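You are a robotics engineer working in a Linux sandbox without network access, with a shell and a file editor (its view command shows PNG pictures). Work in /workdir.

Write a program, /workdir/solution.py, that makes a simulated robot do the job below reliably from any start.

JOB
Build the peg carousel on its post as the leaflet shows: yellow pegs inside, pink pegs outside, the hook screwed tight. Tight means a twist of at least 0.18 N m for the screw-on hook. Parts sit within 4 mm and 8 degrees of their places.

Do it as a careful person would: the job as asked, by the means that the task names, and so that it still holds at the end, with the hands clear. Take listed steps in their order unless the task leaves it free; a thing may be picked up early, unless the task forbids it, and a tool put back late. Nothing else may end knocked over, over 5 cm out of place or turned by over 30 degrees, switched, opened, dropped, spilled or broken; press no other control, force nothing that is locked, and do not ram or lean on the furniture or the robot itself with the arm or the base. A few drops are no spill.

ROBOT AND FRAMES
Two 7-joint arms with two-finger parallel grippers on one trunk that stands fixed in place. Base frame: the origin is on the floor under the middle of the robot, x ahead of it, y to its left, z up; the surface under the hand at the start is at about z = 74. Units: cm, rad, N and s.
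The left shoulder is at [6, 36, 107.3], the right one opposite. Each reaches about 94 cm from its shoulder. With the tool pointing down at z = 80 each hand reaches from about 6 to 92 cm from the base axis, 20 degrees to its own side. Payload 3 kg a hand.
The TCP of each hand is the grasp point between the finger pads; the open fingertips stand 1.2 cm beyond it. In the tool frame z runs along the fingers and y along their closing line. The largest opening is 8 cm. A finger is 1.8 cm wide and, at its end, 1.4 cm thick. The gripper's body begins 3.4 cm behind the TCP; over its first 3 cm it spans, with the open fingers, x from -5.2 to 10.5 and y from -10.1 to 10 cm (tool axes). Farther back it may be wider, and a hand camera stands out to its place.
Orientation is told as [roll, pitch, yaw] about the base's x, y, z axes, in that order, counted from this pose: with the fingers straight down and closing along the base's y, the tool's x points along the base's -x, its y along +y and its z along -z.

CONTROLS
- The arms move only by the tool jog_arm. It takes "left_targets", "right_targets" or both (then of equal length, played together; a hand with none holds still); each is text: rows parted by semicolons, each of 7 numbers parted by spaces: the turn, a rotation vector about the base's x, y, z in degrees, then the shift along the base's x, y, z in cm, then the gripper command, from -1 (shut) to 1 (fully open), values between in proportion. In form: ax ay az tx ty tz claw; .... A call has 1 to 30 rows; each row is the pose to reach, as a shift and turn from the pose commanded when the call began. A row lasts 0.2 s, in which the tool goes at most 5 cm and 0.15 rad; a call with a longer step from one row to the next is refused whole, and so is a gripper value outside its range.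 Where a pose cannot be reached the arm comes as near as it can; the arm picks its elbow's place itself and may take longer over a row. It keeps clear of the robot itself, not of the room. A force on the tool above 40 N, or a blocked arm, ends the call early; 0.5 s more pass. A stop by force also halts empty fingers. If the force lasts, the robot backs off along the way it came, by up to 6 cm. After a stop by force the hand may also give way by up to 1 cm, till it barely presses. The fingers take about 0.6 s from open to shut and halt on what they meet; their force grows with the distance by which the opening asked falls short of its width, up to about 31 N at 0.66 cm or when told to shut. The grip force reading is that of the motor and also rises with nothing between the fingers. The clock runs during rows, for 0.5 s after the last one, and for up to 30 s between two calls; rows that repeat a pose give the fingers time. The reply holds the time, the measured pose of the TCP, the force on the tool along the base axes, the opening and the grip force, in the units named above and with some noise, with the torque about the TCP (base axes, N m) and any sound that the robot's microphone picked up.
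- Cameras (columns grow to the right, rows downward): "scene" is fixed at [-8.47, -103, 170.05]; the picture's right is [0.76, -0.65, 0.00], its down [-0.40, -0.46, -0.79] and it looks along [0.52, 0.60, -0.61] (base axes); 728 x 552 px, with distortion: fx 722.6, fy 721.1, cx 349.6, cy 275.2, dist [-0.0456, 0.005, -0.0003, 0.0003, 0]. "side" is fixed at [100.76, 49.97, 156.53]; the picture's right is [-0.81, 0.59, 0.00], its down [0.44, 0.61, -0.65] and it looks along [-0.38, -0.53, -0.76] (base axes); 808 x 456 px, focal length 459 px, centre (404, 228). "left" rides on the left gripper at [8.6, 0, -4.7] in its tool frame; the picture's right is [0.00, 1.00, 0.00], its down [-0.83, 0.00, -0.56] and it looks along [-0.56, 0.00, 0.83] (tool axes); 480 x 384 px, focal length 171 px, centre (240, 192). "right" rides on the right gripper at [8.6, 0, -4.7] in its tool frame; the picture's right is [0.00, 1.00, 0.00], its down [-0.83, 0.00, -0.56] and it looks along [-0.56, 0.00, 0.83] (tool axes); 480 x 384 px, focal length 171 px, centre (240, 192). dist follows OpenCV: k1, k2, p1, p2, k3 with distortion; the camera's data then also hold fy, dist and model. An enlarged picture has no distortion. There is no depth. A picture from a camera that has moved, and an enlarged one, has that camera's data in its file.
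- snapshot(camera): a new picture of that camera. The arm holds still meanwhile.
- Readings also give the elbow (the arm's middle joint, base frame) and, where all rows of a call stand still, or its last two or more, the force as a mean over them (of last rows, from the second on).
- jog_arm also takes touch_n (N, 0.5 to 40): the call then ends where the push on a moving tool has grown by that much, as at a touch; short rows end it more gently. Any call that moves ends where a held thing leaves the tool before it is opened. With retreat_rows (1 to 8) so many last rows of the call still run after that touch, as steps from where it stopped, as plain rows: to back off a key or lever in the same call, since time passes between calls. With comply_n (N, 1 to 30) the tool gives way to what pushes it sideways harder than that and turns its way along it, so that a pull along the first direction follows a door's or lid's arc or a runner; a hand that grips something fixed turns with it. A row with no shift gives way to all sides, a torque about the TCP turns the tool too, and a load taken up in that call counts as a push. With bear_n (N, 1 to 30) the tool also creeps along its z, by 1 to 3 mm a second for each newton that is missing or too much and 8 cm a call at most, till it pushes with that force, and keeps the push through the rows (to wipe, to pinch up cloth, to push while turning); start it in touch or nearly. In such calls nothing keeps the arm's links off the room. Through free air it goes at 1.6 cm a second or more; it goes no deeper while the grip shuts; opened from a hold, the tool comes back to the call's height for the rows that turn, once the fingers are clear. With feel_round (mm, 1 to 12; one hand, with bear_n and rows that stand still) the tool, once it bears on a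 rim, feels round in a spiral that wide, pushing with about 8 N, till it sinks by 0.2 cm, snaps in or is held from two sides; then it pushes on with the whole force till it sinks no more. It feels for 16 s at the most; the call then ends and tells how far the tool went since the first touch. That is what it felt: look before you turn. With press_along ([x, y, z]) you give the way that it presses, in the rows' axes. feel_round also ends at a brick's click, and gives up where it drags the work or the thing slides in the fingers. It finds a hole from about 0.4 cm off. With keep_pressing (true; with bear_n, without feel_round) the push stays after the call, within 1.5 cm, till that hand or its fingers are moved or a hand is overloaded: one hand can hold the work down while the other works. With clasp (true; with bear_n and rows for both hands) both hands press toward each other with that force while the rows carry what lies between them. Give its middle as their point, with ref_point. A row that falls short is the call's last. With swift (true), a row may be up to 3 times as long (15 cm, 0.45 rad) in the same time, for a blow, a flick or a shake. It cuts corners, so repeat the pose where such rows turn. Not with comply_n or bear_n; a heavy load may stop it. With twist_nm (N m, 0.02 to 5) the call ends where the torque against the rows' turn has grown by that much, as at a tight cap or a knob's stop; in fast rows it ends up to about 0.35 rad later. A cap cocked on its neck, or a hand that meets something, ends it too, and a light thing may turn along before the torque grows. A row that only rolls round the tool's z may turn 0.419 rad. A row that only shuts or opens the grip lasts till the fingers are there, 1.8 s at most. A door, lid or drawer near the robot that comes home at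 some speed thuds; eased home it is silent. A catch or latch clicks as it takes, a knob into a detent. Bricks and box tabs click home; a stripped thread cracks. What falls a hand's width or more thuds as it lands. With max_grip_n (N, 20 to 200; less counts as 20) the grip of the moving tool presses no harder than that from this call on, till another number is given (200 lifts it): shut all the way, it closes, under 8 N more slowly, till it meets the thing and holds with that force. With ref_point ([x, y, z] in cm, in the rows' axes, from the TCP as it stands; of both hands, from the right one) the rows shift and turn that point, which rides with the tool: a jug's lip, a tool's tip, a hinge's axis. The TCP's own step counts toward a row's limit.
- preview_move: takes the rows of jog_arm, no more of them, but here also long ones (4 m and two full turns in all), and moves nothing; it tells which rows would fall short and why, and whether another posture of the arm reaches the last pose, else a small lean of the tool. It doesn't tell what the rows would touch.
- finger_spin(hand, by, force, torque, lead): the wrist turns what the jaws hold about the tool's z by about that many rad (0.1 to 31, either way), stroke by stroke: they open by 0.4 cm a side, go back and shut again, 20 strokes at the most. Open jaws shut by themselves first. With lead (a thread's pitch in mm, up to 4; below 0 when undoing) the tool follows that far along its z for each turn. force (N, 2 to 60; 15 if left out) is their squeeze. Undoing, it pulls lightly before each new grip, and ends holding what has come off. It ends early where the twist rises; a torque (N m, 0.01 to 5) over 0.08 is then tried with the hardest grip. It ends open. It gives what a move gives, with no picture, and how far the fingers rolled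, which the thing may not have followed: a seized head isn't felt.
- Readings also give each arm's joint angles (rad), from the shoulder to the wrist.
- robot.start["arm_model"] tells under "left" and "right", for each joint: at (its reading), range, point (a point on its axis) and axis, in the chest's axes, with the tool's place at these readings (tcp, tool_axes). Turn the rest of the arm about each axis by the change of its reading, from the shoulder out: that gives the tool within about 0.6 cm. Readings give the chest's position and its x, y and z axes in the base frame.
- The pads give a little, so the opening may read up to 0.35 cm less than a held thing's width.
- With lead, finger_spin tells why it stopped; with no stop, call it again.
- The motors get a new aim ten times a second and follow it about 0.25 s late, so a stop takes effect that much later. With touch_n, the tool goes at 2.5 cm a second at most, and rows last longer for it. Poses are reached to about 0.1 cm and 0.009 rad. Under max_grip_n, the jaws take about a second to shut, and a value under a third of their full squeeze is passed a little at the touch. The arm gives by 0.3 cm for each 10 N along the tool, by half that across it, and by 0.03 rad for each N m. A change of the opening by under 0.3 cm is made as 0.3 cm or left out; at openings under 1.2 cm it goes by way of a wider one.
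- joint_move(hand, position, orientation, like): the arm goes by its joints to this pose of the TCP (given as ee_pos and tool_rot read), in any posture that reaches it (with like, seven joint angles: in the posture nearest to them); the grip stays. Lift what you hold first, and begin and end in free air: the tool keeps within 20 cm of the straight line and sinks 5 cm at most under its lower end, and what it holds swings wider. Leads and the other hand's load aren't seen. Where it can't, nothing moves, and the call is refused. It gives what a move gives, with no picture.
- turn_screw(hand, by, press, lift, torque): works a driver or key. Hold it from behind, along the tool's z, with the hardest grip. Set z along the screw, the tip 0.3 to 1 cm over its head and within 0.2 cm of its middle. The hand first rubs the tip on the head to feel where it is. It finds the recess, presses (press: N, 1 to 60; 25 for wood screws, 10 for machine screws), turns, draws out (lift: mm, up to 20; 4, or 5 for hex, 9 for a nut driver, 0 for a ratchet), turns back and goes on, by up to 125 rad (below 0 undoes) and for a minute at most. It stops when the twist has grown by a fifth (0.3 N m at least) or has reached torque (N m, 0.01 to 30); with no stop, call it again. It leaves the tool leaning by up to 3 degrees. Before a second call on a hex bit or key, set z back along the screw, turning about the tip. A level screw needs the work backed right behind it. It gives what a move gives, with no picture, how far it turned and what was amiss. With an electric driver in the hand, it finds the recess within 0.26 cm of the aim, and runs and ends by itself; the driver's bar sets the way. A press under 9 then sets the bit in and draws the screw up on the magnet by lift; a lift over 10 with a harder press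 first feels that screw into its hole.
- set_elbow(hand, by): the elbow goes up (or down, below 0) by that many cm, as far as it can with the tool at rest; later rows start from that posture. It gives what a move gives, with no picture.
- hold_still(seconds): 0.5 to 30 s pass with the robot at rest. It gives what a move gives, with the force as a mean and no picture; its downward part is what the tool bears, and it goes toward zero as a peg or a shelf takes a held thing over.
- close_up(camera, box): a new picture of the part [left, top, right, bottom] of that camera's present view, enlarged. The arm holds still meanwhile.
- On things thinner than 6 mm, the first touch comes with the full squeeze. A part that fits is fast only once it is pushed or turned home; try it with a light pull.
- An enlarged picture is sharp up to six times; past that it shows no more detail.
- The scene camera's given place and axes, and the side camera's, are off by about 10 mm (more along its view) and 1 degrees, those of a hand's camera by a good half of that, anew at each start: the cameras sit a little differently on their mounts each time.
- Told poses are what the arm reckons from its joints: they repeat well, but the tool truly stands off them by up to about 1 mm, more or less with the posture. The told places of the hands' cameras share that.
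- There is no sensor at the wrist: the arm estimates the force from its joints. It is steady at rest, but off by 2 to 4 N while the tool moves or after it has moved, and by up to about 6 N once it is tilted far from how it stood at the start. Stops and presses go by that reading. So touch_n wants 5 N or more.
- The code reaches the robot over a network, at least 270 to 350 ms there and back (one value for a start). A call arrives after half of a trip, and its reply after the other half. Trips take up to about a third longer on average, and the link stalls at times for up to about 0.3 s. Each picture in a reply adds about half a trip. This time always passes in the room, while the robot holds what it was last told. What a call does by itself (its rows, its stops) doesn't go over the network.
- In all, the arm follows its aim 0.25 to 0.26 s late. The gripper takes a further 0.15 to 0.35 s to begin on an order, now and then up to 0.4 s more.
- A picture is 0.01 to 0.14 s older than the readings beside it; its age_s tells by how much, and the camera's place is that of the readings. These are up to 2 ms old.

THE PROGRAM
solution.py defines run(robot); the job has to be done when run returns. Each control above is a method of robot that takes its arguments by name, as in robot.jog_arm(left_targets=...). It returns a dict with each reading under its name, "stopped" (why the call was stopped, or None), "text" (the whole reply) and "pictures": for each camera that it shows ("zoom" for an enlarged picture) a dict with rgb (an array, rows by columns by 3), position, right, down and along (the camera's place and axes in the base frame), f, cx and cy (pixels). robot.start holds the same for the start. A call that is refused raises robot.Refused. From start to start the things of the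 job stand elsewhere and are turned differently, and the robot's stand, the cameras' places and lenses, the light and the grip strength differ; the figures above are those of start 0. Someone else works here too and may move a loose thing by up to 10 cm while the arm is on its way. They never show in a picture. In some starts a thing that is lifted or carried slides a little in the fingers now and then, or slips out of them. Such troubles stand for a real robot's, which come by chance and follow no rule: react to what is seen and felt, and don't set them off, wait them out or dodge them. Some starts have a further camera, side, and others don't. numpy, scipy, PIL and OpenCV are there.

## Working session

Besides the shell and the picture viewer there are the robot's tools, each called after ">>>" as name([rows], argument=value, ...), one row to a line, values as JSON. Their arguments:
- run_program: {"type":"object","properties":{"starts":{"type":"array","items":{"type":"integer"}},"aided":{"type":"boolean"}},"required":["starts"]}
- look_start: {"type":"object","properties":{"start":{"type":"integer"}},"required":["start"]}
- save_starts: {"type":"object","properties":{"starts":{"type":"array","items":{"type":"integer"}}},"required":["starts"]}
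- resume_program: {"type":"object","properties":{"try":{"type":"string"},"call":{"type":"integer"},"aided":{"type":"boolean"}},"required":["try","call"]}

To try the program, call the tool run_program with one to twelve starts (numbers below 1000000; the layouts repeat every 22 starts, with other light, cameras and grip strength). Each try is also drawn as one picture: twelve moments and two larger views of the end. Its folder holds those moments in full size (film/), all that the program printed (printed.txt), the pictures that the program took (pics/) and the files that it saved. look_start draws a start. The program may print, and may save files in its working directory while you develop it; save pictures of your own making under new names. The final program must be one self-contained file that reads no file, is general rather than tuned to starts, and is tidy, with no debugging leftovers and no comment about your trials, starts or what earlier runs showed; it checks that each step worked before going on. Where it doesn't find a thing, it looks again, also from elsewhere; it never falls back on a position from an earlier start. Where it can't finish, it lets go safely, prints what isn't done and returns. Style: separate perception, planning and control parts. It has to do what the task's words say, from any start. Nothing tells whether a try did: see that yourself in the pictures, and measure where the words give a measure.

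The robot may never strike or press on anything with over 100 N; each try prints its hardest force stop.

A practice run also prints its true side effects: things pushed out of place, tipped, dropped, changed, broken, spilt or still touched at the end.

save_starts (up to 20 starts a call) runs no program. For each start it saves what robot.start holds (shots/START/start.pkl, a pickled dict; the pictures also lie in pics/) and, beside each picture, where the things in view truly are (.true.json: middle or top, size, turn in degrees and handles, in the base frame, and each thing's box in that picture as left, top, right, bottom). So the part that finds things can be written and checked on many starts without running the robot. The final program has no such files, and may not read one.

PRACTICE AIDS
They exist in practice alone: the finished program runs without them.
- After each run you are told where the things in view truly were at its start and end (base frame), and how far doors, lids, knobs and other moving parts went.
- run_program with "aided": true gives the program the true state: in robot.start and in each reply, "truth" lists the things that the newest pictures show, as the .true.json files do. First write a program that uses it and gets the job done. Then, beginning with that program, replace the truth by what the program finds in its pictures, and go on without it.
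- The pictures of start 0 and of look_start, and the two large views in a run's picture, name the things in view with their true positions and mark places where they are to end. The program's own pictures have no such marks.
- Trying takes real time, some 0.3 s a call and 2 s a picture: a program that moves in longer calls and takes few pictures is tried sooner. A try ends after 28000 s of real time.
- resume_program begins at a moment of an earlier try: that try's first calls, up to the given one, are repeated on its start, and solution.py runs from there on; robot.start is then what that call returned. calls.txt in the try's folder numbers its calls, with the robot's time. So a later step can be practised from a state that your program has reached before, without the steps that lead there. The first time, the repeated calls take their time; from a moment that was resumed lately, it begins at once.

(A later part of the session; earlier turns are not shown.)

```bash
cd /workdir; sed -n 271,523p src/d_find.py
```

```text
        return [(carrier, place) for carrier in carriers for place in fitting.places
                if all(np.linalg.norm((carrier.at @ place)[:3, 3] - other) > 2 for other in taken)]

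    @staticmethod
    def stands_in(part, other):
        """Whether the part is upright in a hole of the other thing, or on a pin of it."""
        return part.at[2, 2] > 0.95 and part.middle[2] > TABLE + 3 and (other.kind in ("rack", "post") or other.state == "mounted")

    def lack(self, kind):
        return kind.count - len(self.of(kind.name))

    def missing(self, names=None):
        return [kind for kind in kinds().values() if self.lack(kind) > 0 and (names is None or kind.name in names)]

    def open_places(self, step, margin):
        """A grid over the table, but for what lies under or behind the leaflet."""
        places = self.table.places(step, margin)
        for leaflet in self.of("leaflet"):
            ahead, aside, _ = apply(inverse(leaflet.at), places).T
            places = places[(ahead < -1.2) | (np.abs(aside) > LEAFLET_WIDTH / 2 + 1.2 + 0.4 * ahead)]
        return places

    def discover(self, views, names=None, view_count=3):
        """Looks for the things that are not accounted for: on the carousel, then as they mostly rest, then as they seldom do."""
        if self.of("hub", "mounted"):
            self.find_mounted(views)
        if not self.missing(names):
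            return
        search = Search(views, self.present(), self.bar)
        for seldom in (False, True):
            for kind in self.missing(names):
                if kind.shape is PEG and not seldom:
                    self.find_pegs_in_holes(search, kind, self.carousel_holes(kind))
                places = self.open_places(kind.step, kind.inset)
                self.things += search.find(kind, kind.rare if seldom else kind.usual, places, self.lack(kind), view_count)
                if kind.shape is PEG and not seldom:
                    self.find_pegs_in_holes(search, kind, self.rack_holes())

    def find_mounted(self, views):
        """Looks for missing parts other than pegs in their places."""
        for kind in self.missing(["hub", "arm", "hook"]):
            for carrier, place in self.free_places(kind.name):
                part = Thing(kind.name, kind.shape, carrier.at @ place, kind.colour, state="mounted")
                best = best_views(part, views, self.present(), 2) if self.lack(kind) else []
                if best and (self.see_on_stud(part, best) if kind.shape is HOOK
                             else self.sits_home(part, carrier, place, best)):
                    self.things.append(part)

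    def rack_holes(self):
        return [(rack, rack.at @ pose(hole + Z * PEG_IN_RACK), "loose") for rack in self.of("rack") for hole in RACK_HOLES]

    def carousel_holes(self, kind):
        return [(arm, arm.at @ place, "mounted" if name == kind.name else "loose")
                for name in ("yellow peg", "pink peg") for arm, place in self.free_places(name)]

    def find_pegs_in_holes(self, search, kind, holes):
        """Each hole is given as its carrier, a peg's pose in it and that peg's state."""
        if not holes or not self.lack(kind):
            return
        head = PEG.core[PEG.core[:, 2] > -PEG_HEAD]
        standing = [thing for thing in search.known if thing.shape is not RACK and thing.shape is not ARM]
        over = Search(search.views, [thing for thing in standing if thing.middle[2] > TABLE + 3])
        for carrier, at, state in holes:
            free = all(thing.distance(apply(at, head)).min() > 0 for thing in search.known if thing is not carrier)
            if free and self.lack(kind) and over.fused(over.evidence(kind.colour), at[None], head).mean() > 0.7:
                peg = Thing(kind.name, PEG, at, kind.colour, state=state)
                peg.views = best_views(peg, search.views, [], 3) or search.views[-1:]
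                fit([peg], None, [leeway((0.1, 0.1, 0.3), (0.02, 0.02, 0.1))], (0.4, 0.2, 0.1), search.known)
                if edge_agreement(peg, peg.views, search.known, 0.12) > 0.55:
                    search.add(peg)
                    self.things.append(peg)

    def discover_aloft(self, views):
        """Looks for missing parts on the post, and on top of the carousel's arms and of the rack."""
        self.find_mounted(views)
        for shelves, height in ((self.of("rack"), RACK_TOP), (self.of("arm", "mounted"), ARM_THICKNESS)):
            for kind in self.missing(FITTINGS) if shelves else ():
                top = np.mean([shelf.at[2, 3] for shelf in shelves]) + height
                places = self.table.places(kind.step, 0)
                places = places[np.min([shelf.distance(places + Z * top) for shelf in shelves], axis=0) < 2.5]
                known = [thing for thing in self.present() if thing not in shelves and thing.shape is not POST]
                rests = [shifted(rest, Z * (top - TABLE)) for rest in kind.usual]
                self.things += Search(views, known, self.bar).find(kind, rests, places, self.lack(kind), 3)

    def discover_leaning(self, views):
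        """Looks for missing parts that stand on end or lean on something; it takes several views to tell."""
        for kind in self.missing(FITTINGS) if len(views) > 1 else ():
            search, places = Search(views, self.present(), CONVINCING), self.open_places(kind.step, 0)
            self.things += search.find(replace(kind, room=LEANING), kind.leaning, places, self.lack(kind), 3)

    def adjust(self, views, cameras, reaches):
        """Fits how the cameras sit on their mounts, along with the things that the views share."""
        things = [thing for thing in self.things if thing.kind != "leaflet"]
        for thing in things:
            thing.views = best_views(thing, views, self.things, len(views)) or thing.views
        rooms = [LEANING if thing.shape.rolls and len(thing.views) > 2 else kinds()[thing.kind].room for thing in things]
        fit(things, None, rooms, reaches, self.of("leaflet"), cameras)

    def sightings(self, views, shift):
        """Where each view by itself shows the rack, the post and the arms."""
        found = []
        for view, thing in itertools.product(views, self.of("rack") + self.of("post") + self.of("arm")):
            others = near(thing, self.things, 10)
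            if sighting(thing, view, others)[0] > 0.7 and view.f / np.linalg.norm(thing.middle - view.eye) > 3:
                trial = thing.moved(thing.at)
                if locate(trial, [view], shift, 0.03, leeway((1, 1, 0.6), (0.01, 0.01, 0.1)), others) > 0.7:
                    found.append((thing, view, trial.at))
        return found

    def calibrate(self, views, cameras):
        """Learns the cameras' true places from the fixtures and the arms, and then from all that is found with them."""
        reconcile(self.sightings(views, 2.4), cameras)
        self.discover(views, ["arm"], 1)
        reconcile(self.sightings(views, 1.2), cameras)
        self.adjust(views, cameras, (0.25, 0.15))
        self.things = self.of("rack") + self.of("post")
        self.discover(views)
        post = self.the("post")
        locate(post, post.views[:3], 0.15, 0.02, STANDING, near(post, self.things, 10), rolls=kinds()["post"].rolls)
        self.adjust(views, cameras, (0.15, 0.12))

    def whereabouts(self, middle, spread):
        """Places on the table where parts may lie, weighted by their nearness to a point."""
        rack, places = self.the("rack"), self.open_places(2.5, 0) + Z * (TABLE + 0.8)
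        places = places[(rack.distance(places + Z * 4.8) > 1.5) & (places[:, 0] < self.the("leaflet").at[0, 3] + 4)]
        ways = polygon(40)
        along_rack = ways / np.abs(ways / np.add(RACK_HALF, 1)).max(1, keepdims=True)
        places = np.vstack([places, apply(rack.at, np.column_stack([along_rack, np.full(len(ways), 0.8)]))])
        return places, 1 / (1 + (np.linalg.norm((places - middle)[:, :2], axis=1) / spread) ** 4)

    def suspicion(self, views, places):
        """From 0 to 1, whether a missing part may lie at each place, for all that the views show."""
        search = Search(views, self.present())
        colours = search.evidence(*{kind.colour for kind in self.missing()})
        shown = search.fused(colours, pose()[None], places)[0] if views else 0.5
        return shown * (np.min([thing.distance(places) for thing in self.present()], axis=0) > 0.3)

    def refit(self, thing, views, shift, angle, room, also=(), without=None, enough=0.68, pivot=None):
        """Looks for the thing close to where it should be, and moves it there if it is seen. Gives how well, or 0."""
        others = [other for other in (*near(thing, self.present(), 20), *also) if other is not without]
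        over_table = lowest(thing.at[None], thing.shape.corners)[0] - TABLE
        trial = thing.moved(shifted(thing.at, -Z * over_table * (over_table < 0.4)))
        agreement = locate(trial, views, shift, angle, room, others, pivot, kinds()[thing.kind].rolls * thing.shape.rolls)
        if agreement < enough or not shows_colour(trial, views, others):
            return 0.0
        thing.at, thing.views = trial.at, views
        return agreement

    def identify(self, part, view):
        """Settles from a close picture how a loose part lies, trying all ways in case of doubt. Tells whether it could."""
        def fitted(trial, room=PROPPED, shift=1.0):
            return self.refit(trial, [view], shift, 0.25, room, without=part, enough=0.4) - 0.3 * intrusion(trial, others), trial

        kind, others = kinds()[part.kind], near(part, self.present(), 20)
        tries = [fitted(part.moved(part.at))]
        if tries[0][0] < 0.92:
            places = self.table.places(kind.step, kind.inset)
            places = places[np.linalg.norm((places - part.middle)[:, :2], axis=1) < part.shape.radius + 2]
            found = Search([view], others).find(kind, [*kind.usual, *kind.rare], places, 1, 1)
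            tries += [fitted(trial) for base in (part, *found) for trial in rivals(base)]
            for _, trial in sorted(tries, key=lambda option: -option[0])[:4]:
                agreement, leaning = fitted(trial.moved(trial.at), LEANING, 0.3)
                touching = any(other.distance(leaning.skin()).min() < 0.3 for other in others)
                tries += [(agreement - 0.03, leaning)] * int(touching and leaning.skin()[:, 2].min() > TABLE - 0.3)
        agreement, best = max(tries, key=lambda option: option[0])
        part.sure = agreement > 0.68
        self.bar = PLAUSIBLE if part.sure else min(self.bar + 0.07, CONVINCING)
        if part.sure:
            part.at, part.views = best.at, [view]
        return part.sure

    def turn_mounted(self, angle, but=None):
        """Notes that the carousel has turned anticlockwise within its play on the post."""
        axis = self.the("hub").at[:3, 3]
        for part in (thing for thing in self.things if thing.state == "mounted" and thing is not but):
            part.at = twisted(part.at, np.r_[0, 0, 0, Z * angle], axis)

    def see_arm(self, arm, views, also=()):
        """Refits a mounted arm, which may have turned with the carousel. Tells whether it is seen."""
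        return bool(self.refit(arm, views, 0.3, 0.15, CARRYING, also, pivot=pose(self.the("hub").at[:3, 3])))

    def see_carrier(self, carrier, views, part):
        """Refits what the part goes on, as far as the views show that, and with it the rest of the carousel."""
        before, also = carrier.at, [part] * (part not in self.present())
        if max(sighting(carrier, view, [*also, *self.present()])[0] for view in views) < 0.3:
            return
        if carrier.shape is not ARM:
            self.refit(carrier, views, 0.55, 0.08, CARRYING, also)
        elif self.see_arm(carrier, views, also):
            old, new = (complex(*(apply(at, X * ARM_END) - self.the("hub").at[:3, 3])[:2]) for at in (before, carrier.at))
            self.turn_mounted(np.angle(new / old), carrier)

    def sits_home(self, part, carrier, place, views):
        """Whether the views show the part in its place on a carrier. It is looked for there, and where it was thought to be."""
        home = spun(carrier.at @ place, part.at) if part.shape.rolls else carrier.at @ place
        for trial in (part.moved(part.at), part.moved(home)) if views else ():
            if self.refit(trial, views, 0.4, 0.1, SETTLING, without=part, enough=0.52 if part.shape is PEG else 0.68):
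                part.at, part.views = trial.at, views
                far, angle = gap(spun(part.at, home) if part.shape.rolls else part.at, home)
                if far < 0.55 and angle < 0.14:
                    return True
        return False

    def see_on_stud(self, hook, views):
        """Settles how a mounted hook is turned and how far down it is. Tells whether it is seen on the hub's stud."""
        tries = [hook.moved(spun(self.the("hub").at @ pose(Z * height), hook.at) @ turn(Z * spin))
                 for height in (HUB_SHOULDER, HOOK_CAUGHT - 0.2) for spin in all_round(12)]
        agreements = [self.refit(trial, views, 0.2, 0.05, SCREWING, without=hook) for trial in tries]
        if max(agreements):
            hook.at = tries[np.argmax(agreements)].at
        return max(agreements) > 0

    def true_place(self, arm):
        """Where a mounted arm would be if it had no play on its pin, and the hub none on the post."""
        hub = self.the("post").at @ FITTINGS["hub"].places[0]
        hub[:2, 3] = np.mean([each.at[:2, 3] for each in self.of("arm", "mounted")], axis=0)
        return min((hub @ place for place in FITTINGS["arm"].places), key=lambda at: gap(at, arm.at)[1])

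    def aside(self, arm):
        """How far a mounted arm's outer hole is anticlockwise of its true place."""
        return apply(inverse(self.true_place(arm)) @ arm.at, X * ARM_HOLES["pink"])[1]

    def twist_on_post(self):
        """By what angle the carousel as a whole stands anticlockwise of its true place."""
        return np.mean([self.aside(arm) for arm in self.of("arm", "mounted")]) / (HUB_PIN_RADIUS + ARM_HOLES["pink"])

    def see_in_hand(self, part, tool, views):
        """Refits a held part, which can only have slid and swung between the pads. Tells whether it is seen."""
        def fitted(swing):
            trial = part.moved(twisted(part.at, np.r_[0, 0, 0, swing * tool[:3, 1]], tool[:3, 3]))
            agreement = locate(trial, views, 1.8, 0.4, room, (), tool @ turn(X * np.pi / 2), kinds()[part.kind].rolls)
            return (agreement - 0.2) * shows_colour(trial, views, ()) if swing else agreement, trial.at

        room = leeway((0.6, 0.08, 0.6), (0.04, 0.25, 0.03), tool[:3, :3])
        tries = [fitted(0)]
        if tries[0][0] < 0.7:
            tries += [fitted(swing) for swing in (0.7, -0.7, 1.4, -1.4)]
        agreement, at = max(tries, key=lambda option: option[0])
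        if agreement > 0.6:
            part.at = at
        return agreement > 0.6

    def review(self, view, also=()):
        """Takes in a new picture: follows what has shifted, forgets what is gone and finds it anew."""
        for thing in [*self.loose_parts(), *self.of("rack")]:
            others = [*near(thing, self.present(), 20), *also]
            seen, shown = sighting(thing, view, others)
            sharp = view.f / np.linalg.norm(thing.middle - view.eye) > 3.5
            if seen < 0.6 or not sharp or (shown > 0.5 and edge_agreement(thing, [view], others, 0.15) > 0.62):
                continue
            if not self.refit(thing, [view], 1.8, 0.35, kinds()[thing.kind].room, also) and (shown < 0.45 or seen > 0.9):
                self.forget(thing)
        self.discover([view])
```

```bash
cd /workdir; cat src/e_kinematics.py src/f_room.py
```

```text
# ======================================================================================================================
# Planning, part 1: the arms' postures, and the room that the robot needs
# ======================================================================================================================

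def rotation_errors(targets, actual):
    return Rotation.from_matrix(targets @ actual.transpose(0, 2, 1)).as_rotvec()


class Chain:
    """One arm's kinematics, for many postures at a time. The left arm is the mirror image of the right one."""
    EASY = np.array([0.0, 0.2, 0.0, 1.9, 0.0, 1.2, -0.78])
    STIFFNESS = np.array([0.05, 0.02, 0.3, 0.0, 0.12, 0.03, 0.02])
    STRAIGHT_ELBOW = 0.6
    FOREARM = np.array([(0, 0, 6.2), (0, 7.5, 6.2), (8, 8, 5.5), (15, 5.5, 6), (20, 1, 6.8), (26, 0, 7), (32, 0, 7.5)])
    BALL_SKIN = lathe([(np.sin(a), np.cos(a)) for a in np.linspace(-1.4, 1.4, 8)], 12).rings.reshape(-1, 3)

    def __init__(self, model, chest):
        self.zero = np.array(model["at"])
        self.low, self.high = np.array(model["range"]).T
        self.low[3] = max(self.low[3], self.STRAIGHT_ELBOW)
        self.points = apply(chest, model["point"])
        self.axes = unit(model["axis"]) @ chest[:3, :3].T
        self.tool = chest @ pose(model["tcp"], Rotation.from_matrix(np.transpose(model["tool_axes"])).as_matrix())
        self.handedness = np.sign(self.axes[0, 2])
        self.cross = np.array([np.cross(np.eye(3), axis) for axis in self.axes])

    def forward(self, q):
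        """Joint axes, points on them, and tool poses."""
        change = np.atleast_2d(q) - self.zero
        axes, points = np.empty((2, len(change), 7, 3))
        link = np.tile(np.eye(4), (len(change), 1, 1))
        step = link.copy()
        for i, cross in enumerate(self.cross):
            axes[:, i] = link[:, :3, :3] @ self.axes[i]
            points[:, i] = link[:, :3, :3] @ self.points[i] + link[:, :3, 3]
            angle = change[:, i, None, None]
            step[:, :3, :3] = np.eye(3) + np.sin(angle) * cross + (1 - np.cos(angle)) * (cross @ cross)
            step[:, :3, 3] = self.points[i] - step[:, :3, :3] @ self.points[i]
            link = link @ step
        return axes, points, link @ self.tool

    def strain(self, q):
        """A cost for awkward postures and for nearness to the joints' limits, with its gradient."""
        low, high = np.maximum(self.low + 0.4 - q, 0), np.maximum(q - self.high + 0.4, 0)
        cost = (self.STIFFNESS * (q - self.EASY) ** 2 + 12 * (low ** 2 + high ** 2)).sum(-1)
        return cost, 2 * self.STIFFNESS * (q - self.EASY) + 24 * (high - low)

    def solve(self, targets, seeds, rounds=12, relax=0.0):
        """Postures near the seeds that reach the targets, and whether each does."""
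        q = np.array(seeds, float).reshape(-1, 7)
        targets = np.broadcast_to(targets, (len(q), 4, 4))
        for left in range(rounds, -1, -1):
            axes, points, tools = self.forward(q)
            error = np.hstack([(targets[:, :3, 3] - tools[:, :3, 3]) / 30, rotation_errors(targets[:, :3, :3], tools[:, :3, :3])])
            if not left:
                break
            slope = np.concatenate([np.cross(axes, tools[:, None, :3, 3] - points) / 30, axes], axis=2)
            wish = (-relax * (left > 4) * self.strain(q)[1]).clip(-0.15, 0.15)
            rest = error - np.einsum("nij,ni->nj", slope, wish)
            square = slope.transpose(0, 2, 1) @ slope + 1e-3 * np.eye(6)
            step = wish + (slope @ np.linalg.solve(square, rest[..., None]))[..., 0]
            q = (q + step / np.maximum(np.abs(step).max(1, keepdims=True) / 0.4, 1)).clip(self.low + 0.05, self.high - 0.05)
        return q, np.abs(error).max(1) < 0.005

    def best_postures(self, targets, near=None, nearness=0.15):
        """For each target the easiest posture and its cost, which is infinite where there is none."""
        targets = np.reshape(targets, (-1, 4, 4))
        seeds = [self.EASY + (swing, 0, -swing, 0, 0, 0, roll) for swing in (0, -0.9, 0.9) for roll in (-2, 0, 2)]
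        seeds = np.array(seeds + ([] if near is None else [near]))
        q, reached = self.solve(np.repeat(targets, len(seeds), axis=0), np.tile(seeds, (len(targets), 1)), 32, 0.5)
        cost = self.strain(q)[0] + (0 if near is None else nearness * np.abs(q - near).max(1))
        cost = np.where(reached, cost, np.inf).reshape(len(targets), -1)
        best = cost.argmin(1)
        rows = np.arange(len(targets))
        return q.reshape(len(targets), -1, 7)[rows, best], cost[rows, best]

    def follow(self, q, targets):
        """The postures that the arm takes by itself along a series of near poses; None where it can't follow."""
        out = []
        for target in targets:
            found, reached = self.solve(target, q, 6)
            if not reached[0] or np.abs(found[0] - q).max() > 1.2:
                return None
            q = found[0]
            out.append(q)
        return np.array(out)

    def roll_left(self, q):
        """How far the last joint can still turn clockwise, as seen from above."""
        return q[6] - self.low[6] if self.forward(q)[0][0, 6, 2] > 0 else self.high[6] - q[6]

    def balls(self, q):
        """Middles and radii of balls that enclose the upper arm, the forearm and the wrist."""
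        axes, points, tools = self.forward(q)
        shoulder, upper, elbow, wrist, flange = (points[:, i] for i in (1, 2, 3, 5, 6))
        middles = [shoulder + share * (upper - shoulder) for share in (0.4, 0.7, 1.0)] + [elbow]
        backward, inward = -self.handedness * axes[:, 4], self.handedness * axes[:, 5]
        middles += [wrist + back * backward + aside * inward for back, aside, _ in self.FOREARM]
        middles += [flange - 10.7 * tools[:, :3, 2]]
        return np.stack(middles, axis=1), np.array([8, 8, 9, 10, *self.FOREARM[:, 2], 6.5])

    def skin(self, q):
        """Points round the arm and the column that it stands on, with a margin."""
        middles, radii = self.balls(q)
        middles = np.vstack([middles[0], self.points[1] - Z * np.arange(0, 31, 10)[:, None]])
        return (middles[:, None] + np.r_[radii + 2, [12.5] * 4][:, None, None] * self.BALL_SKIN).reshape(-1, 3)


class BodyField:
    """Distances from the gripper's body, looked up in a grid."""
    LOW, HIGH, CELL, FAR = np.array([-10, -15, -29]), np.array([16, 15, 1.5]), 0.25, 4.0

    def __init__(self):
        xs, ys, zs = (np.arange(a, b + 0.01, self.CELL) for a, b in zip(self.LOW, self.HIGH))
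        plane = np.stack(np.meshgrid(ys, zs, indexing="ij"), -1).reshape(-1, 2)
        slices = [GRIPPER_BODY.distance(np.column_stack([np.full(len(plane), x), plane])) for x in xs]
        self.grid = np.minimum(np.reshape(slices, (len(xs), len(ys), len(zs))), self.FAR).astype(np.float32)
        self.top = np.array(self.grid.shape) - 1

    def __call__(self, points):
        cell = ((points - self.LOW.astype(np.float32)) / np.float32(self.CELL) + np.float32(0.5)).astype(np.int32)
        return self.grid[tuple(cell[..., i].clip(0, self.top[i]) for i in range(3))]


@lru_cache(None)
def body_field():
    return BodyField()


def in_tool_frames(tools, points):
    return (points.astype(np.float32) - tools[:, None, :3, 3].astype(np.float32)) @ tools[:, :3, :3].astype(np.float32)


def batches(tools, points):
    size = max(1, 400000 // max(len(points), 1))
    return [slice(start, start + size) for start in range(0, len(tools), size)]


def near_tools(tools, points, reach):
    places = tools[:, :3, 3]
    return points[((points > places.min(0) - reach) & (points < places.max(0) + reach)).all(1)]


def body_clearance(tools, points):
    """For each tool pose, how near the gripper's body comes to any of the points (4 cm at most)."""
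    points = near_tools(tools, points, 30)
    if not len(points):
        return np.full(len(tools), BodyField.FAR)
    return np.concatenate([body_field()(in_tool_frames(tools[part], points)).min(1) for part in batches(tools, points)])


def finger_clearance(tools, openings, points):
    """For each tool pose, how near the fingers come to any of the points (3 cm at most)."""
    points = near_tools(tools, points, 10)
    openings = np.broadcast_to(openings, len(tools))
    out = np.full(len(tools), 3.0)
    for part in batches(tools, points) if len(points) else ():
        local = in_tool_frames(tools[part], points)
        x, y, z = np.abs(local[..., 0]), np.abs(local[..., 1]) - openings[part, None].astype(np.float32) / 2, local[..., 2]
        thickness = np.minimum(1.42 + 0.34 * (FINGER_REACH - z), 2.56)
        outside = np.maximum(np.maximum(x - 0.95, np.maximum(-y, y - thickness)), np.maximum(z - FINGER_REACH, -3.4 - z))
        out[part] = np.minimum(outside.min(1), 3.0)
    return out


def fingertip_depth(tools, openings):
    """How far the fingers reach below the TCP."""
    up, half = tools[:, 2, :3], np.asarray(openings) / 2
    tip = np.abs(up[:, 0]) * 0.8 + np.abs(up[:, 1]) * (half + 1.42) - up[:, 2] * FINGER_REACH
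    knuckle = np.abs(up[:, 0]) * 1.05 + np.abs(up[:, 1]) * (half + 2.56) + up[:, 2] * 2.15
    return np.maximum(tip, knuckle)


# ======================================================================================================================
# Planning, part 2: the free room, routes through it, and places to look from
# ======================================================================================================================

PARKED = {"left": downward((20, 66, 112), 0.6), "right": downward((20, -66, 112), -0.6)}
STATIONS = [{"left": downward((55, 20, 112), 0, 0.25), "right": downward((55, -34, 112), 0, 0.25)},
            {"left": downward((50, 24, 114), -0.8, 0.3), "right": downward((50, -30, 114), 0.8, 0.3)},
            {"left": downward((64, 12, 113), 0.5, 0.3), "right": downward((64, -40, 113), -0.5, 0.3)}]


class Room:
    """What a hand has to keep clear of: the table, the wall behind it, some things, and points on the other arm."""

    def __init__(self, things, wall, arm):
        self.things, self.wall, self.arm = things, wall, arm

    @cached_property
    def fine(self):
        return np.vstack([self.arm, *(thing.skin() for thing in self.things)])

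    @cached_property
    def rough(self):
        return np.vstack([self.arm, *(apply(thing.at, thing.shape.rough_skin) for thing in self.things)])

    @cached_property
    def tree(self):
        return cKDTree(self.rough)

    @cached_property
    def fine_tree(self):
        return cKDTree(self.fine)

    def walls(self, tools, corners):
        """How near these corners, riding with each tool pose, come to the table or the wall."""
        ahead = (tools[:, 0, :3] @ corners.T).max(1) + tools[:, 0, 3]
        return np.minimum(lowest(tools, corners) - TABLE, self.wall - ahead)

    def for_body(self, tools, fine=True):
        return np.minimum(body_clearance(tools, self.fine if fine else self.rough), self.walls(tools, GRIPPER_BODY.corners))

    def for_load(self, tools, load, fine=False):
        """The clearance of points that ride with the tool."""
        points = np.einsum("nij,mj->nmi", tools[:, :3, :3], load) + tools[:, None, :3, 3]
        free = (self.fine_tree if fine else self.tree).query(points, distance_upper_bound=1 if fine else 5)[0]
        return np.minimum(free.min(1), self.walls(tools, load))

    def for_arm(self, chain, postures):
        middles, radii = chain.balls(postures)
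        free = np.minimum(self.tree.query(middles, distance_upper_bound=20)[0], self.wall - middles[..., 0])
        return (np.minimum(free, middles[..., 2] - TABLE) - radii).min(1)

    def for_travel(self, tools, opening, load):
        parts = [self.for_body(tools, False), finger_clearance(tools, opening, self.rough),
                 tools[:, 2, 3] - fingertip_depth(tools, opening) - TABLE]
        return np.minimum.reduce(parts + ([] if load is None else [self.for_load(tools, load)]))


@dataclass
class Route:
    """Tool poses with their postures. Where it isn't `plain`, the arm can't be left to pick the postures itself."""
    path: np.ndarray
    postures: np.ndarray
    plain: bool


class Router:
    """Finds ways through a room for one hand, with its jaws at some opening and with the points of its load.
    They go across above a given height if they can."""

    def __init__(self, chain, room, opening, load, height):
        self.chain, self.room, self.opening, self.load, self.height = chain, room, opening, load, height

    def clearance(self, tools):
        return self.room.for_travel(np.array(tools), self.opening, self.load)

    def routes(self, start, posture, target):
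        """Routes to the target: straight over the top, or else drawing back at either end."""
        final, cost = self.chain.best_postures(target, posture)
        ends = [self.retreats(start, posture), self.retreats(target, final[0])] if np.isfinite(cost[0]) else [[], []]
        pairs = sorted(itertools.product(*ends), key=lambda pair: len(pair[0][0]) + len(pair[1][0]))
        for (out, out_postures), (back, back_postures) in pairs[:12]:
            for path, postures in itertools.islice(self.over_the_top(out[-1], out_postures[-1], back[-1], back_postures[-1]), 2):
                path = np.concatenate([out[1:], path, back[-2::-1]])
                postures = np.concatenate([out_postures[1:], postures, back_postures[-2::-1]])
                yield Route(path, postures, self.is_plain(posture, path, postures))

    def is_plain(self, posture, path, postures):
        """Whether the arm, picking its own postures along the path, stays clear and ends much as planned."""
        own = self.chain.follow(posture, path)
        return (own is not None and np.abs(own[-1] - postures[-1]).max() < 1.4
                and self.room.for_arm(self.chain, own).min() > min(self.room.for_arm(self.chain, postures).min() - 0.7, 2))

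    def retreats(self, tool, posture):
        """Straight ways from a pose on which the room gets no tighter, the first of no length."""
        homeward = unit((self.chain.points[0] - tool[:3, 3]) * (1, 1, 0))
        outward = Y * np.sign(self.chain.points[0, 1])
        found = [(tool[None], posture[None])]
        for shift in (-9 * tool[:3, 2], 14 * outward, 14 * homeward + 5 * Z, 22 * unit(outward - tool[:3, 2])):
            path = np.concatenate([[tool], steps_through([tool, shifted(tool, shift)], 2, 1)])
            postures, reached = self.chain.solve(path, [posture] * len(path))
            free = self.clearance(path), self.room.for_arm(self.chain, postures)
            if reached.all() and all(each.min() > min(each[0] - 0.2, 2) for each in free):
                found.append((path, postures))
        return found

    def over_the_top(self, start, posture, target, final):
        """Free ways that go up, across with the wrist turning evenly, and down; the lowest first."""
        chain, room = self.chain, self.room
        count = 2 + int(max(gap(start, target)[0] / 3, np.abs(final - posture).max() / 0.12))
        shares = np.linspace(0, 1, count)[:, None]
        between = posture + shares * (final - posture)
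        arc = chain.forward(between)[2]
        arc[0], arc[-1] = start, target
        line = start[:3, 3] + shares * (target[:3, 3] - start[:3, 3])
        at_ends = np.minimum(self.clearance([start, target]) - 0.25, 0.5)
        arm_at_ends = min(room.for_arm(chain, np.array([posture, final])).min() - 0.5, 2.5)
        floors = sorted(np.arange(line[:, 2].min(), 126, 3.5), key=lambda floor: max(self.height - floor, 0))
        for floor, places in itertools.product(floors, (line, arc[:, :3, 3])):
            across = arc.copy()
            across[:, :2, 3], across[:, 2, 3] = places[:, :2], np.maximum(line[:, 2], floor)
            up, down = steps_through([start, across[0]], 2, 1), steps_through([across[-1], target], 2, 1)
            wanted = np.concatenate([up, across[1:], down])
            postures, reached = chain.solve(wanted, np.vstack([[posture] * len(up), between[1:], [final] * len(down)]))
            path = np.where(reached[:, None, None], wanted, chain.forward(postures)[2])
            away = [np.linalg.norm(path[:, :2, 3] - end[:2, 3], axis=1)
                    + 10 * np.linalg.norm(rotation_errors(path[:, :3, :3], end[None, :3, :3]), axis=1)
                    for end in (start, target)]
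            needed = np.minimum(2.2, (at_ends[:, None] + 0.3 * np.array(away)).min(0))
            if (np.abs(np.diff(postures, axis=0)).max() < 0.7 and room.for_arm(chain, postures).min() > arm_at_ends
                    and (self.clearance(path) > needed).all()):
                yield path, postures


def milestones(postures):
    """Indices of some of the postures, near enough each other for the joints to go straight from one to the next."""
    travelled = np.r_[0, np.abs(np.diff(postures, axis=0)).max(1).cumsum()] // 0.5
    return [*np.flatnonzero(np.diff(travelled)), len(postures) - 1]


def clear_sight(eye, places, things):
    """Whether each place can be seen from the eye, past those of the things that stand tall."""
    clear = np.ones(len(places), bool)
    for thing in things:
        if thing.middle[2] > TABLE + 2.5:
            back = inverse(thing.at)
            clear &= ~thing.shape.hides(apply(back, eye), apply(back, places), -0.2, 0.97)
    return clear


def in_free_view(local):
    """Whether points, given in a hand camera's frame, lie in that part of its picture which the gripper leaves free."""
    x, y, z = np.moveaxis(local, -1, 0)
    return (np.abs(x) < 1.3 * z) & (y > -1.05 * z) & (y < 0.36 * z)


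def detail(eye, places):
    """From 0 to 1, how well a hand camera makes out small things at these places."""
    offsets = eye - places
    return np.minimum(30 * offsets[:, 2] / (offsets ** 2).sum(1), 1) ** 2


def made_out(view, places, things):
    """From 0 to 1, how well a picture has shown each place."""
    return detail(view.eye, places) * clear_sight(view.eye, places, things) * in_free_view(apply(inverse(view.at), places))


def lookouts(table, things, places, weights):
    """Tool poses over the table, and how much of the weighted places the hand's camera would make out from each."""
    turns = np.array([downward((0, 0, 0), yaw, 0.35) for yaw in all_round(8)])
    cameras = turns @ CAMERA_MOUNT
    tools, gains = [], []
    for eye in (table.places(9, 0) + Z * (TABLE + np.array([24, 35]))[:, None, None]).reshape(-1, 3):
        worth = weights * detail(eye, places)
        if worth.sum() > 0.03 * weights.sum():
            gains += list(in_free_view((places - eye) @ cameras[:, :3, :3]) @ (worth * clear_sight(eye, places, things)))
            tools += [shifted(tool, eye - camera[:3, 3]) for tool, camera in zip(turns, cameras)]
    return np.array(tools), np.array(gains)
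```

```bash
cd /workdir; sed -n 1,400p src/g_plan.py
```

```text
# ======================================================================================================================
# Planning, part 3: how each part gets from where it lies to its place
# ======================================================================================================================

@dataclass(eq=False)
class Site:
    """A place to grip a part. The jaws close along a given line of the part, or else along any line across its z.
    The fingertips go no more than `sink` below it. Where it `aligns`, jaws that come askew turn the part straight."""
    point: tuple
    width: float
    cost: float
    closing: np.ndarray = None
    sink: float = 0.6
    aligns: bool = False


HOOK_TOP = HOOK_RING_MIDDLE + HOOK_RING_RADIUS
SITES = {
    PEG: [Site((0, 0, -2.75), 1.56, 0.0), Site((0, 0, -3.1), 1.56, 0.15, aligns=True), Site((0, 0, -0.6), 2.2, 0.1),
          Site((0, 0, -4.3), 1.1, 0.35, aligns=True), Site((0, 0, -PEG_LENGTH / 2), PEG_LENGTH, 0.8, Z)],
    ARM: [*(Site((x, 0, 0.6), ARM_WIDTH, cost, Y, aligns=x < 9)
            for x, cost in ((4, 0.0), (5.5, 0.1), (7.5, 0.3), (9.5, 0.5), (11.4, 0.8))),
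          *(Site((x, 0, 0.6), ARM_THICKNESS, 0.2, Z, 1.2) for x in (3.2, 8, 11.4)),
          Site((0, 0, 1.9), 1.86, 0.5, Y, 1.2), Site((0, 0, 2.1), 2.05, 0.7, X)],
    HUB: [Site((0, 0, 6.6), 1.6, 0.0, sink=0.55), Site((0, 0, 1.1), 3.7, 0.2, sink=1.5)],
    HOOK: [Site((0, 0, 1.9), 3.0, 0.0, sink=1.5), Site((0, 0, HOOK_TOP - 0.25), 2 * HOOK_WIRE, 0.2, Y, 1.5),
           Site((0, 0, 0.25), 5.8, 0.5, sink=1.5), Site((0, 0, 3.5), 2 * HOOK_WIRE, 0.5, Y, 1.5)],
}
GRADES, AWKWARD, HIDDEN = (-1, 0.3, 0.7, 1.3, 9), 2.3, 0.35
FINISHED_CAROUSEL = Shape([lathe([(7.0, 16.5), (14.5, 16.5)], 16)], spacing=0.8)
HOVER, LET_GO, STAND_OFF, LIFT = 1.5, 1.4, 6.0, Z * 7
STROKE, SCREW_OPENING, STRADDLE_OPENING, TIGHT = np.pi, 6.5, 5.5, 0.31


@dataclass
class Grip:
    """A tool pose at a part, which takes up `span` between the open jaws, and lies at `rest` once they are shut."""
    site: Site
    tool: np.ndarray
    rest: np.ndarray
    span: float
    cost: float


@dataclass
class Hold:
    """A part in a hand; `grip` is the tool's pose in the part's frame."""
    hand: str
    part: Thing
    site: Site
    grip: np.ndarray
    unsure: bool = False

    @property
    def load(self):
        """Points on the part, in the tool's frame."""
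        return apply(inverse(self.grip), self.part.shape.rough_skin)

    @property
    def endways(self):
        """Whether the part's z runs along the fingers."""
        return self.grip[2, 2] < -0.95


@dataclass
class Pick:
    """A tool pose at a part on the table, with the jaws' opening and the shift by which the hand comes and goes."""
    hold: Hold
    tool: np.ndarray
    opening: float
    way: np.ndarray
    cost: float

    @property
    def hover(self):
        return shifted(self.tool, self.way)


@dataclass
class Push:
    """A shove for a part: from a tool pose by `stroke`; the hand comes and goes along `way`."""
    hand: str
    part: Thing
    tool: np.ndarray
    stroke: np.ndarray
    way: np.ndarray
    cost: float


@dataclass
class Seat:
    """A free place on a carrier, in its frame, and the tool's pose once the part is in it."""
    carrier: Thing
    place: np.ndarray
    tool: np.ndarray
    cost: float


def closing_lines(site, at, headings):
    """The lines along which the jaws may close on a site of a part at that pose, each with a cost."""
    axis = at[:3, 2]
    if site.closing is not None:
        line = at[:3, :3] @ site.closing
        return [(unit(line * (1, 1, abs(line[2]) > 0.25)), 0.0)] if abs(line[2]) < 0.6 else []
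    if abs(axis[2]) > 0.95:
        return [(at[:3, :3] @ heading(angle), 0.0) for angle in headings]
    return [(rot(axis * roll) @ unit(np.cross(axis, Z)), 2 * abs(roll)) for roll in (0, -0.17, 0.17)]


def grips_on(shape, at, floor, headings=all_round(12, 0.5), sites=None):
    """Ways to grip a part at that pose with the fingertips over a floor, the plainest first."""
    grips = []
    for site in sites or SITES[shape]:
        point = apply(at, site.point)
        lowest_tip = max(floor + 0.15, point[2] - site.sink)
        for (line, cost), side in itertools.product(closing_lines(site, at, headings), (1, -1)):
            y = side * line
            for pitch in np.radians(range(-60, 61, 15)):
                z = rot(y * pitch) @ unit(y * y[2] - Z)
                tool = pose(point, np.column_stack([np.cross(y, z), y, z]))
                rise = max(0, lowest_tip + fingertip_depth(tool[None], site.width + 1.2)[0] - point[2])
                if FINGER_REACH * np.cos(pitch) + 0.8 * abs(np.sin(pitch)) - rise > 0.25:
                    grips.append(Grip(site, shifted(tool, Z * rise), at, site.width,
                                      site.cost + cost + 0.3 * abs(pitch) + 0.8 * pitch ** 2))
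    if grips:
        tools, widths = np.array([grip.tool for grip in grips]), [grip.span for grip in grips]
        grips = itertools.compress(grips, finger_clearance(tools, widths, apply(at, shape.skin)) > -0.25)
    return sorted(grips, key=lambda grip: grip.cost)


def skewed_grips(part):
    """Grips on a part that lies flat, with the jaws askew to it."""
    grips, skin = [], part.skin()
    flat = skin[:, 2].max() < TABLE + (2.5 if part.shape is PEG else ARM_SOCKET_TOP + 0.3)
    for site, skew in itertools.product(SITES[part.shape], (-0.75, -0.5, -0.25, 0.25, 0.5, 0.75)):
        if flat and site.aligns:
            rest = twisted(part.at, np.r_[0, 0, 0, Z * skew], apply(part.at, site.point))
            for grip in grips_on(part.shape, rest, TABLE, sites=[site]):
                x, y, z = np.abs(apply(inverse(grip.tool), skin)).T
                grip.span, grip.cost = 2 * y[(x < 1.2) & (z < 3.4)].max(), grip.cost + GRADES[3] + abs(skew)
                grips += [grip] * int(grip.span < MAX_OPENING - 0.8 and abs(grip.tool[2, 1]) < 0.1)
    return grips


def along(tools, ways, shares):
    """Each tool pose at these shares of its way, as one list."""
    out = np.repeat(tools, len(shares), axis=0)
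    out[:, :3, 3] += (np.broadcast_to(ways, (len(tools), 3))[:, None] * np.reshape(shares, (-1, 1))).reshape(-1, 3)
    return out


def least(values, count):
    """The least of each run of values, where they make up `count` equal runs."""
    return values.reshape(count, -1).min(1)


def finger_skin(opening):
    one = FINGER.skin + Y * opening / 2
    return np.vstack([one, one * (1, -1, 1)])


def beside(hold, others):
    """Those of the (cost, hold) options in which a second hand can come to the part and the first hand leave it."""
    if not others or hold.site.width + LET_GO > MAX_OPENING:
        return []
    tools = np.array([inverse(hold.grip) @ other.grip for _, other in others])
    widths = np.array([other.site.width for _, other in others])
    giver = np.vstack([GRIPPER_BODY.rough_skin, finger_skin(hold.site.width), finger_skin(hold.site.width + LET_GO)])
    body, tips = np.full((2, len(tools)), np.inf)
    for share, coming in itertools.product((0, 0.15, 0.3, 0.6, 1), (False, True)):
        good = np.flatnonzero((body > 0.9) & (tips > 0.25))
        if len(good):
            passing = along(tools[good], STAND_OFF * (-tools[good, :3, 2] if coming else Z), [share])
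            body[good] = np.minimum(body[good], body_clearance(passing, giver))
            tips[good] = np.minimum(tips[good], finger_clearance(passing, widths[good] + LET_GO * coming, giver))
    tightness = 0.4 * np.maximum(2.5 - body, 0) + np.maximum(0.6 - tips, 0) + 0.05 * (1 - np.abs(tools[:, 1, 1]))
    good = np.flatnonzero((body > 0.9) & (tips > 0.25))
    return sorted(((others[k][0] + tightness[k], others[k][1]) for k in good), key=lambda option: option[0])


def all_spins(options, count):
    """The (cost, hold) options, those on a round site at so many turns about it."""
    return [(cost, Hold(hold.hand, hold.part, hold.site, turn(Z * spin) @ hold.grip))
            for cost, hold in options for spin in (all_round(count) if hold.site.closing is None else [0])]


class Pusher:
    """What a hand shoves with: its shut fingers, or the blade of a peg that it holds by the head."""

    def __init__(self, hand, hold=None):
        self.hand, self.hold = hand, hold
        self.opening, self.radius = (hold.site.width, 0.6) if hold else (0.0, 1.45)
        self.points = apply(inverse(hold.grip), PEG.skin[::12]) if hold else finger_skin(0)[::4]
        self.tip = apply(inverse(hold.grip), Z * (0.6 - PEG_LENGTH)) if hold else Z * 0.7

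    def turns(self, yaw):
        """Tool poses with the tip just over the table at the origin, each with a cost."""
        leans = [(lean, way) for lean in (0.1, 0.22) for way in all_round(8)]
        leans += [(lean, way) for lean in (0.4, 0.55, 0.7, 0.85, 1.0, 1.1) for way in all_round(24)]
        leans, ways = np.transpose([(0, 0), *leans])
        tools = np.array([turn(lean * heading(yaw + way)) @ downward((0, 0, 0), yaw + way + spin) @ pose(-self.tip)
                          for lean, way in zip(leans, ways) for spin in all_round(12)])
        tools[:, 2, 3] += TABLE + 0.25 - lowest(tools, self.points)
        free = lowest(tools, GRIPPER_BODY.corners) > TABLE + 0.5
        return tools[free], 0.6 * leans.repeat(12)[free]


class Planner:
    """Plans among some things as they stand now. The hand that isn't working is taken to be parked."""

    def __init__(self, rig, scene, mishaps, things=None):
        self.rig, self.scene, self.chains, self.mishaps = rig, scene, rig.chains, mishaps
        self.things = scene.obstacles() if things is None else things
        self.wall = scene.table.high[0] + 1 if scene.table else 200.0
        self.memory = {}

    def among(self, things):
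        return Planner(self.rig, self.scene, self.mishaps, things)

    def remembered(self, key, work):
        if key not in self.memory:
            self.memory[key] = work()
        return self.memory[key]

    def room(self, hand, *without):
        def work():
            chain, other = self.chains[OTHER[hand]], Thing("gripper", gripper_shape(MAX_OPENING), PARKED[OTHER[hand]])
            things = [thing for thing in self.things if thing not in without]
            return Room([other, *things], self.wall, chain.skin(chain.best_postures(other.at)[0]))

        return self.remembered((hand, *(thing for thing in without if thing in self.things)), work)

    def route(self, hand, target, opening, hold, height):
        """From where the hand is now, past the other arm as that stands now. A load stays over the table if it can."""
        rig, other = self.rig, OTHER[hand]
        things, load = [*self.things, rig.gripper(other)], None
        if hold and hold.hand == hand:
            load = hold.load
        elif hold:
            things.append(hold.part.moved(rig.tool(other) @ inverse(hold.grip)))
        room = Room(things, self.wall, self.chains[other].skin(rig.joints(other)))
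        routes = Router(self.chains[hand], room, opening, load, height).routes(rig.tool(hand), rig.joints(hand), target)
        first = next(routes, None)
        if first is None or load is None:
            return first
        return next((route for route in itertools.chain([first], routes) if self.keeps_over_table(route.path)), first)

    def keeps_over_table(self, path):
        margins = self.scene.table.margin(path[:, :3, 3])
        return margins.min() > min(margins[0], margins[-1], 8) - 2

    def within_reach(self, hand, tools):
        """Whether the arm is long enough to put its wrist behind each tool pose."""
        return np.linalg.norm(tools[:, :3, 3] - 20.7 * tools[:, :3, 2] - self.chains[hand].points[0], axis=1) < 81

    def strain(self, hand, tools, ways, room):
        """How awkward it is for the arm to be at each tool pose and a way off it; infinite where it can't be."""
        chain = self.chains[hand]
        costs = np.full(len(tools), np.inf)
        ways = np.broadcast_to(ways, (len(tools), 3))
        index = np.flatnonzero(self.within_reach(hand, tools))
        if len(index):
            postures, cost = chain.best_postures(tools[index])
            lifted, reached = chain.solve(along(tools[index], ways[index], [1]), postures)
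            free = np.minimum(room.for_arm(chain, postures), room.for_arm(chain, lifted)) > 0.7
            costs[index] = np.where(reached & free, np.maximum(cost, chain.strain(lifted)[0]), np.inf)
        for failed in (tool for which, tool in self.mishaps if which == hand):
            off = failed[:3, 3] - tools[:, :3, 3]
            off -= ways * np.clip((off * ways).sum(1) / (ways ** 2).sum(1), 0, 1)[:, None]
            far, alike = np.linalg.norm(off, axis=1), np.abs(tools - failed)[:, :3, :3].max((1, 2)) < 0.2
            costs += 0.35 * (far < 4) + 1.0 * (far < 1.5) * alike
        return costs

    # Looking

    def lookout(self, hands, places, weights, earlier, hold):
        """A hand, and a pose from which it sees much of these places, turned unlike the earlier poses.
        A hand that holds a part does the looking itself, from low over the table."""
        tools, gains = lookouts(self.scene.table, self.things, places, weights)
        for tool in earlier:
            gains = gains * np.minimum(0.1 + (1 - tools[:, :3, 1] @ tool[:3, 1]), 1)
        if hold:
            hands, safe = [hold.hand], (self.scene.table.margin(tools[:, :3, 3]) > 10) & (tools[:, 2, 3] < TABLE + 22)
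            gains = gains * (0.05 + safe)
        options = []
        for hand in hands:
            reach = np.linalg.norm(tools[:, :2, 3] - self.chains[hand].points[0, :2], axis=1)
            index = np.argsort(-gains * (reach < 78) * (reach > 25))[:150]
            index = index[self.room(hand).for_travel(tools[index], MAX_OPENING, hold and hold.load) > 2.5]
            merits = gains[index] / (1 + self.strain(hand, tools[index], Z, self.room(hand)))
            options += [(merit, hand, tools[k]) for merit, k in zip(merits, index) if merit > 0]
        return max(options, key=lambda option: option[0])[1:] if options else None

    # Picking

    def lifts_freely(self, part, at, way):
        """Whether the part can leave a pose along a way without catching on what it doesn't stand in already."""
        lifted = part.moved(at)
        for other in near(part, self.things, 2 + np.linalg.norm(way)):
            points = other.skin()
            points = points[np.linalg.norm(points - lifted.middle - way / 2, axis=1)
                            < part.shape.radius + np.linalg.norm(way) / 2]
            if len(points) and not self.scene.stands_in(part, other):
                gaps = [lifted.distance(points - share * way).min() for share in np.linspace(0, 1, 12)]
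                if gaps[0] > -0.35 and min(gaps) < min(gaps[0], 0) - 0.25:
                    return False
        return True

    def access(self, hand, part, grips, ways):
        """For each grip, the best opening for coming in along its way, and a cost for how tight that is."""
        room, count = self.room(hand, part), len(grips)
        tools, spans = np.array([grip.tool for grip in grips]), np.array([grip.span for grip in grips])
        passing = along(tools, ways, (0, 0.12, 0.3, 0.55, 1))
        body = least(np.minimum(room.for_body(passing), body_clearance(passing, part.skin()) + 0.4), count)
        plays = np.minimum(np.array([[0.9], [0.55], [0.3]]), (MAX_OPENING - spans) / 2)
        above = along(tools, ways, (0.1, 0.2, 0.3, 0.42, 0.55))
        fingers = np.array([least(np.minimum(finger_clearance(passing, openings, room.fine),
                                             finger_clearance(above, openings, part.skin()) + 0.1), count)
                            for openings in np.repeat(spans + 2 * plays, 5, axis=1)]).clip(None, plays)
        best = fingers.argmax(0), np.arange(count)
        shut = finger_clearance(tools, [grip.site.width for grip in grips], room.fine)
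        free = (body > 0.45) & (fingers[best] > 0.15) & (shut > -0.05)
        tightness = 0.4 * np.maximum(1.5 - body, 0) + 1.2 * np.maximum(0.55 - fingers[best], 0)
        return spans + 2 * plays[best], np.where(free, tightness, np.inf)

    def can_leave(self, part, grip, way):
        """Whether the part is free to turn straight in the jaws, and then to go along the way."""
        def work():
            swept = np.vstack([apply(blend(part.at, grip.rest, share), part.shape.core) for share in (0.5, 1)])
            others = [other for other in near(part, self.things, 6) if grip.rest is not part.at]
            turns = all(other.distance(swept).min() > 0.15 for other in others)
            return turns and self.lifts_freely(part, grip.rest, way)

        return self.remembered((part, *grip.rest.round(2).ravel(), *way.round()), work)

    def hidden(self, part, tool):
        """The share of a loose part that other things hide from the camera of a hand at that pose."""
        others = [other for other in near(part, self.things, 10) if not self.scene.stands_in(part, other)]
        return 1 - clear_sight((tool @ CAMERA_MOUNT)[:3, 3], apply(part.at, part.shape.core[:16]), others).mean()

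    def picks(self, part, grips, hands=HANDS):
        """Those of the grips that a hand can take the part by, the best first."""
        options = [(grip.cost, grip, LIFT) for grip in grips]
        options += [(grip.cost + 0.2, grip, -grip.tool[:3, 2] * (12 if grip.tool[2, 2] > -0.9 else 7)) for grip in grips
                    if grip.tool[2, 2] > (-0.98 if part.shape is HOOK else -0.9)]
        picks = []
        for hand in hands if options else ():
            costs, chosen, ways = (np.array(column) for column in zip(*options))
            tools, room = np.array([grip.tool for grip in chosen]), self.room(hand, part)
            index = np.flatnonzero(room.for_body(tools) > 0.45)
            costs[index] += self.strain(hand, tools[index], ways[index], room)
            index = [k for k in index if costs[k] < 5 and self.can_leave(part, chosen[k], ways[k])]
            for k, opening, tightness in zip(index, *self.access(hand, part, chosen[index], ways[index])) if index else ():
                if np.isfinite(tightness):
                    hold = Hold(hand, part, chosen[k].site, inverse(chosen[k].rest) @ tools[k])
                    cost = costs[k] + tightness + 0.4 * self.hidden(part, shifted(tools[k], ways[k]))
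                    picks.append(Pick(hold, tools[k], opening, ways[k], cost))
        return sorted(picks, key=lambda pick: pick.cost)

    def grips(self, part, skewed):
        return self.remembered((part, "grips", skewed), lambda: grips_on(part.shape, part.at, TABLE)
                               + (skewed_grips(part) if skewed else []))

    def graded_picks(self, part, grade):
        """The picks by grips from the plainest (grade 0) to the most awkward (3)."""
        low, high = GRADES[grade:grade + 2]
        return self.remembered((part, "picks", grade), lambda: self.picks(
            part, [grip for grip in self.grips(part, grade == 3) if low < grip.cost <= high]))

    def repick(self, pick):
        """The like pick once the part has been seen anew."""
        part = pick.hold.part
        skewed = gap(pick.tool @ inverse(pick.hold.grip), part.at)[1] > 0.15
        grips = [grip for grip in self.grips(part, skewed)
                 if grip.site is pick.hold.site and gap(grip.tool, pick.tool)[1] < 0.35]
        picks = self.picks(part, grips, [pick.hold.hand])
        return min(picks, key=lambda like: like.cost + 2 * gap(like.tool, pick.tool)[1], default=None)

    def best_pick(self, parts, onward=lambda hold: 0, grades=range(4)):
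        """A good pick of one of the parts, counting in the cost of going on with it."""
        best, least_cost = None, np.inf
        for grade, part in itertools.product(grades, parts):
            if least_cost < 0.9 + 0.6 * grade:
                break
            for pick in self.graded_picks(part, grade)[:12]:
                cost = pick.cost + onward(pick.hold) if pick.cost < least_cost else np.inf
                if cost < least_cost:
                    best, least_cost = pick, cost
        return best

    # Mounting

    def seats(self, hold):
        """For each free place that the hand can put the part in as it holds it, the best way; the easiest first."""
        def work():
            options = [(carrier, place @ turn(Z * spin), k) for k, (carrier, place) in enumerate(self.scene.free_places(hold.part.kind))
                       for spin in fitting.spins]
            tools = np.array([carrier.at @ place @ hold.grip for carrier, place, _ in options])
```

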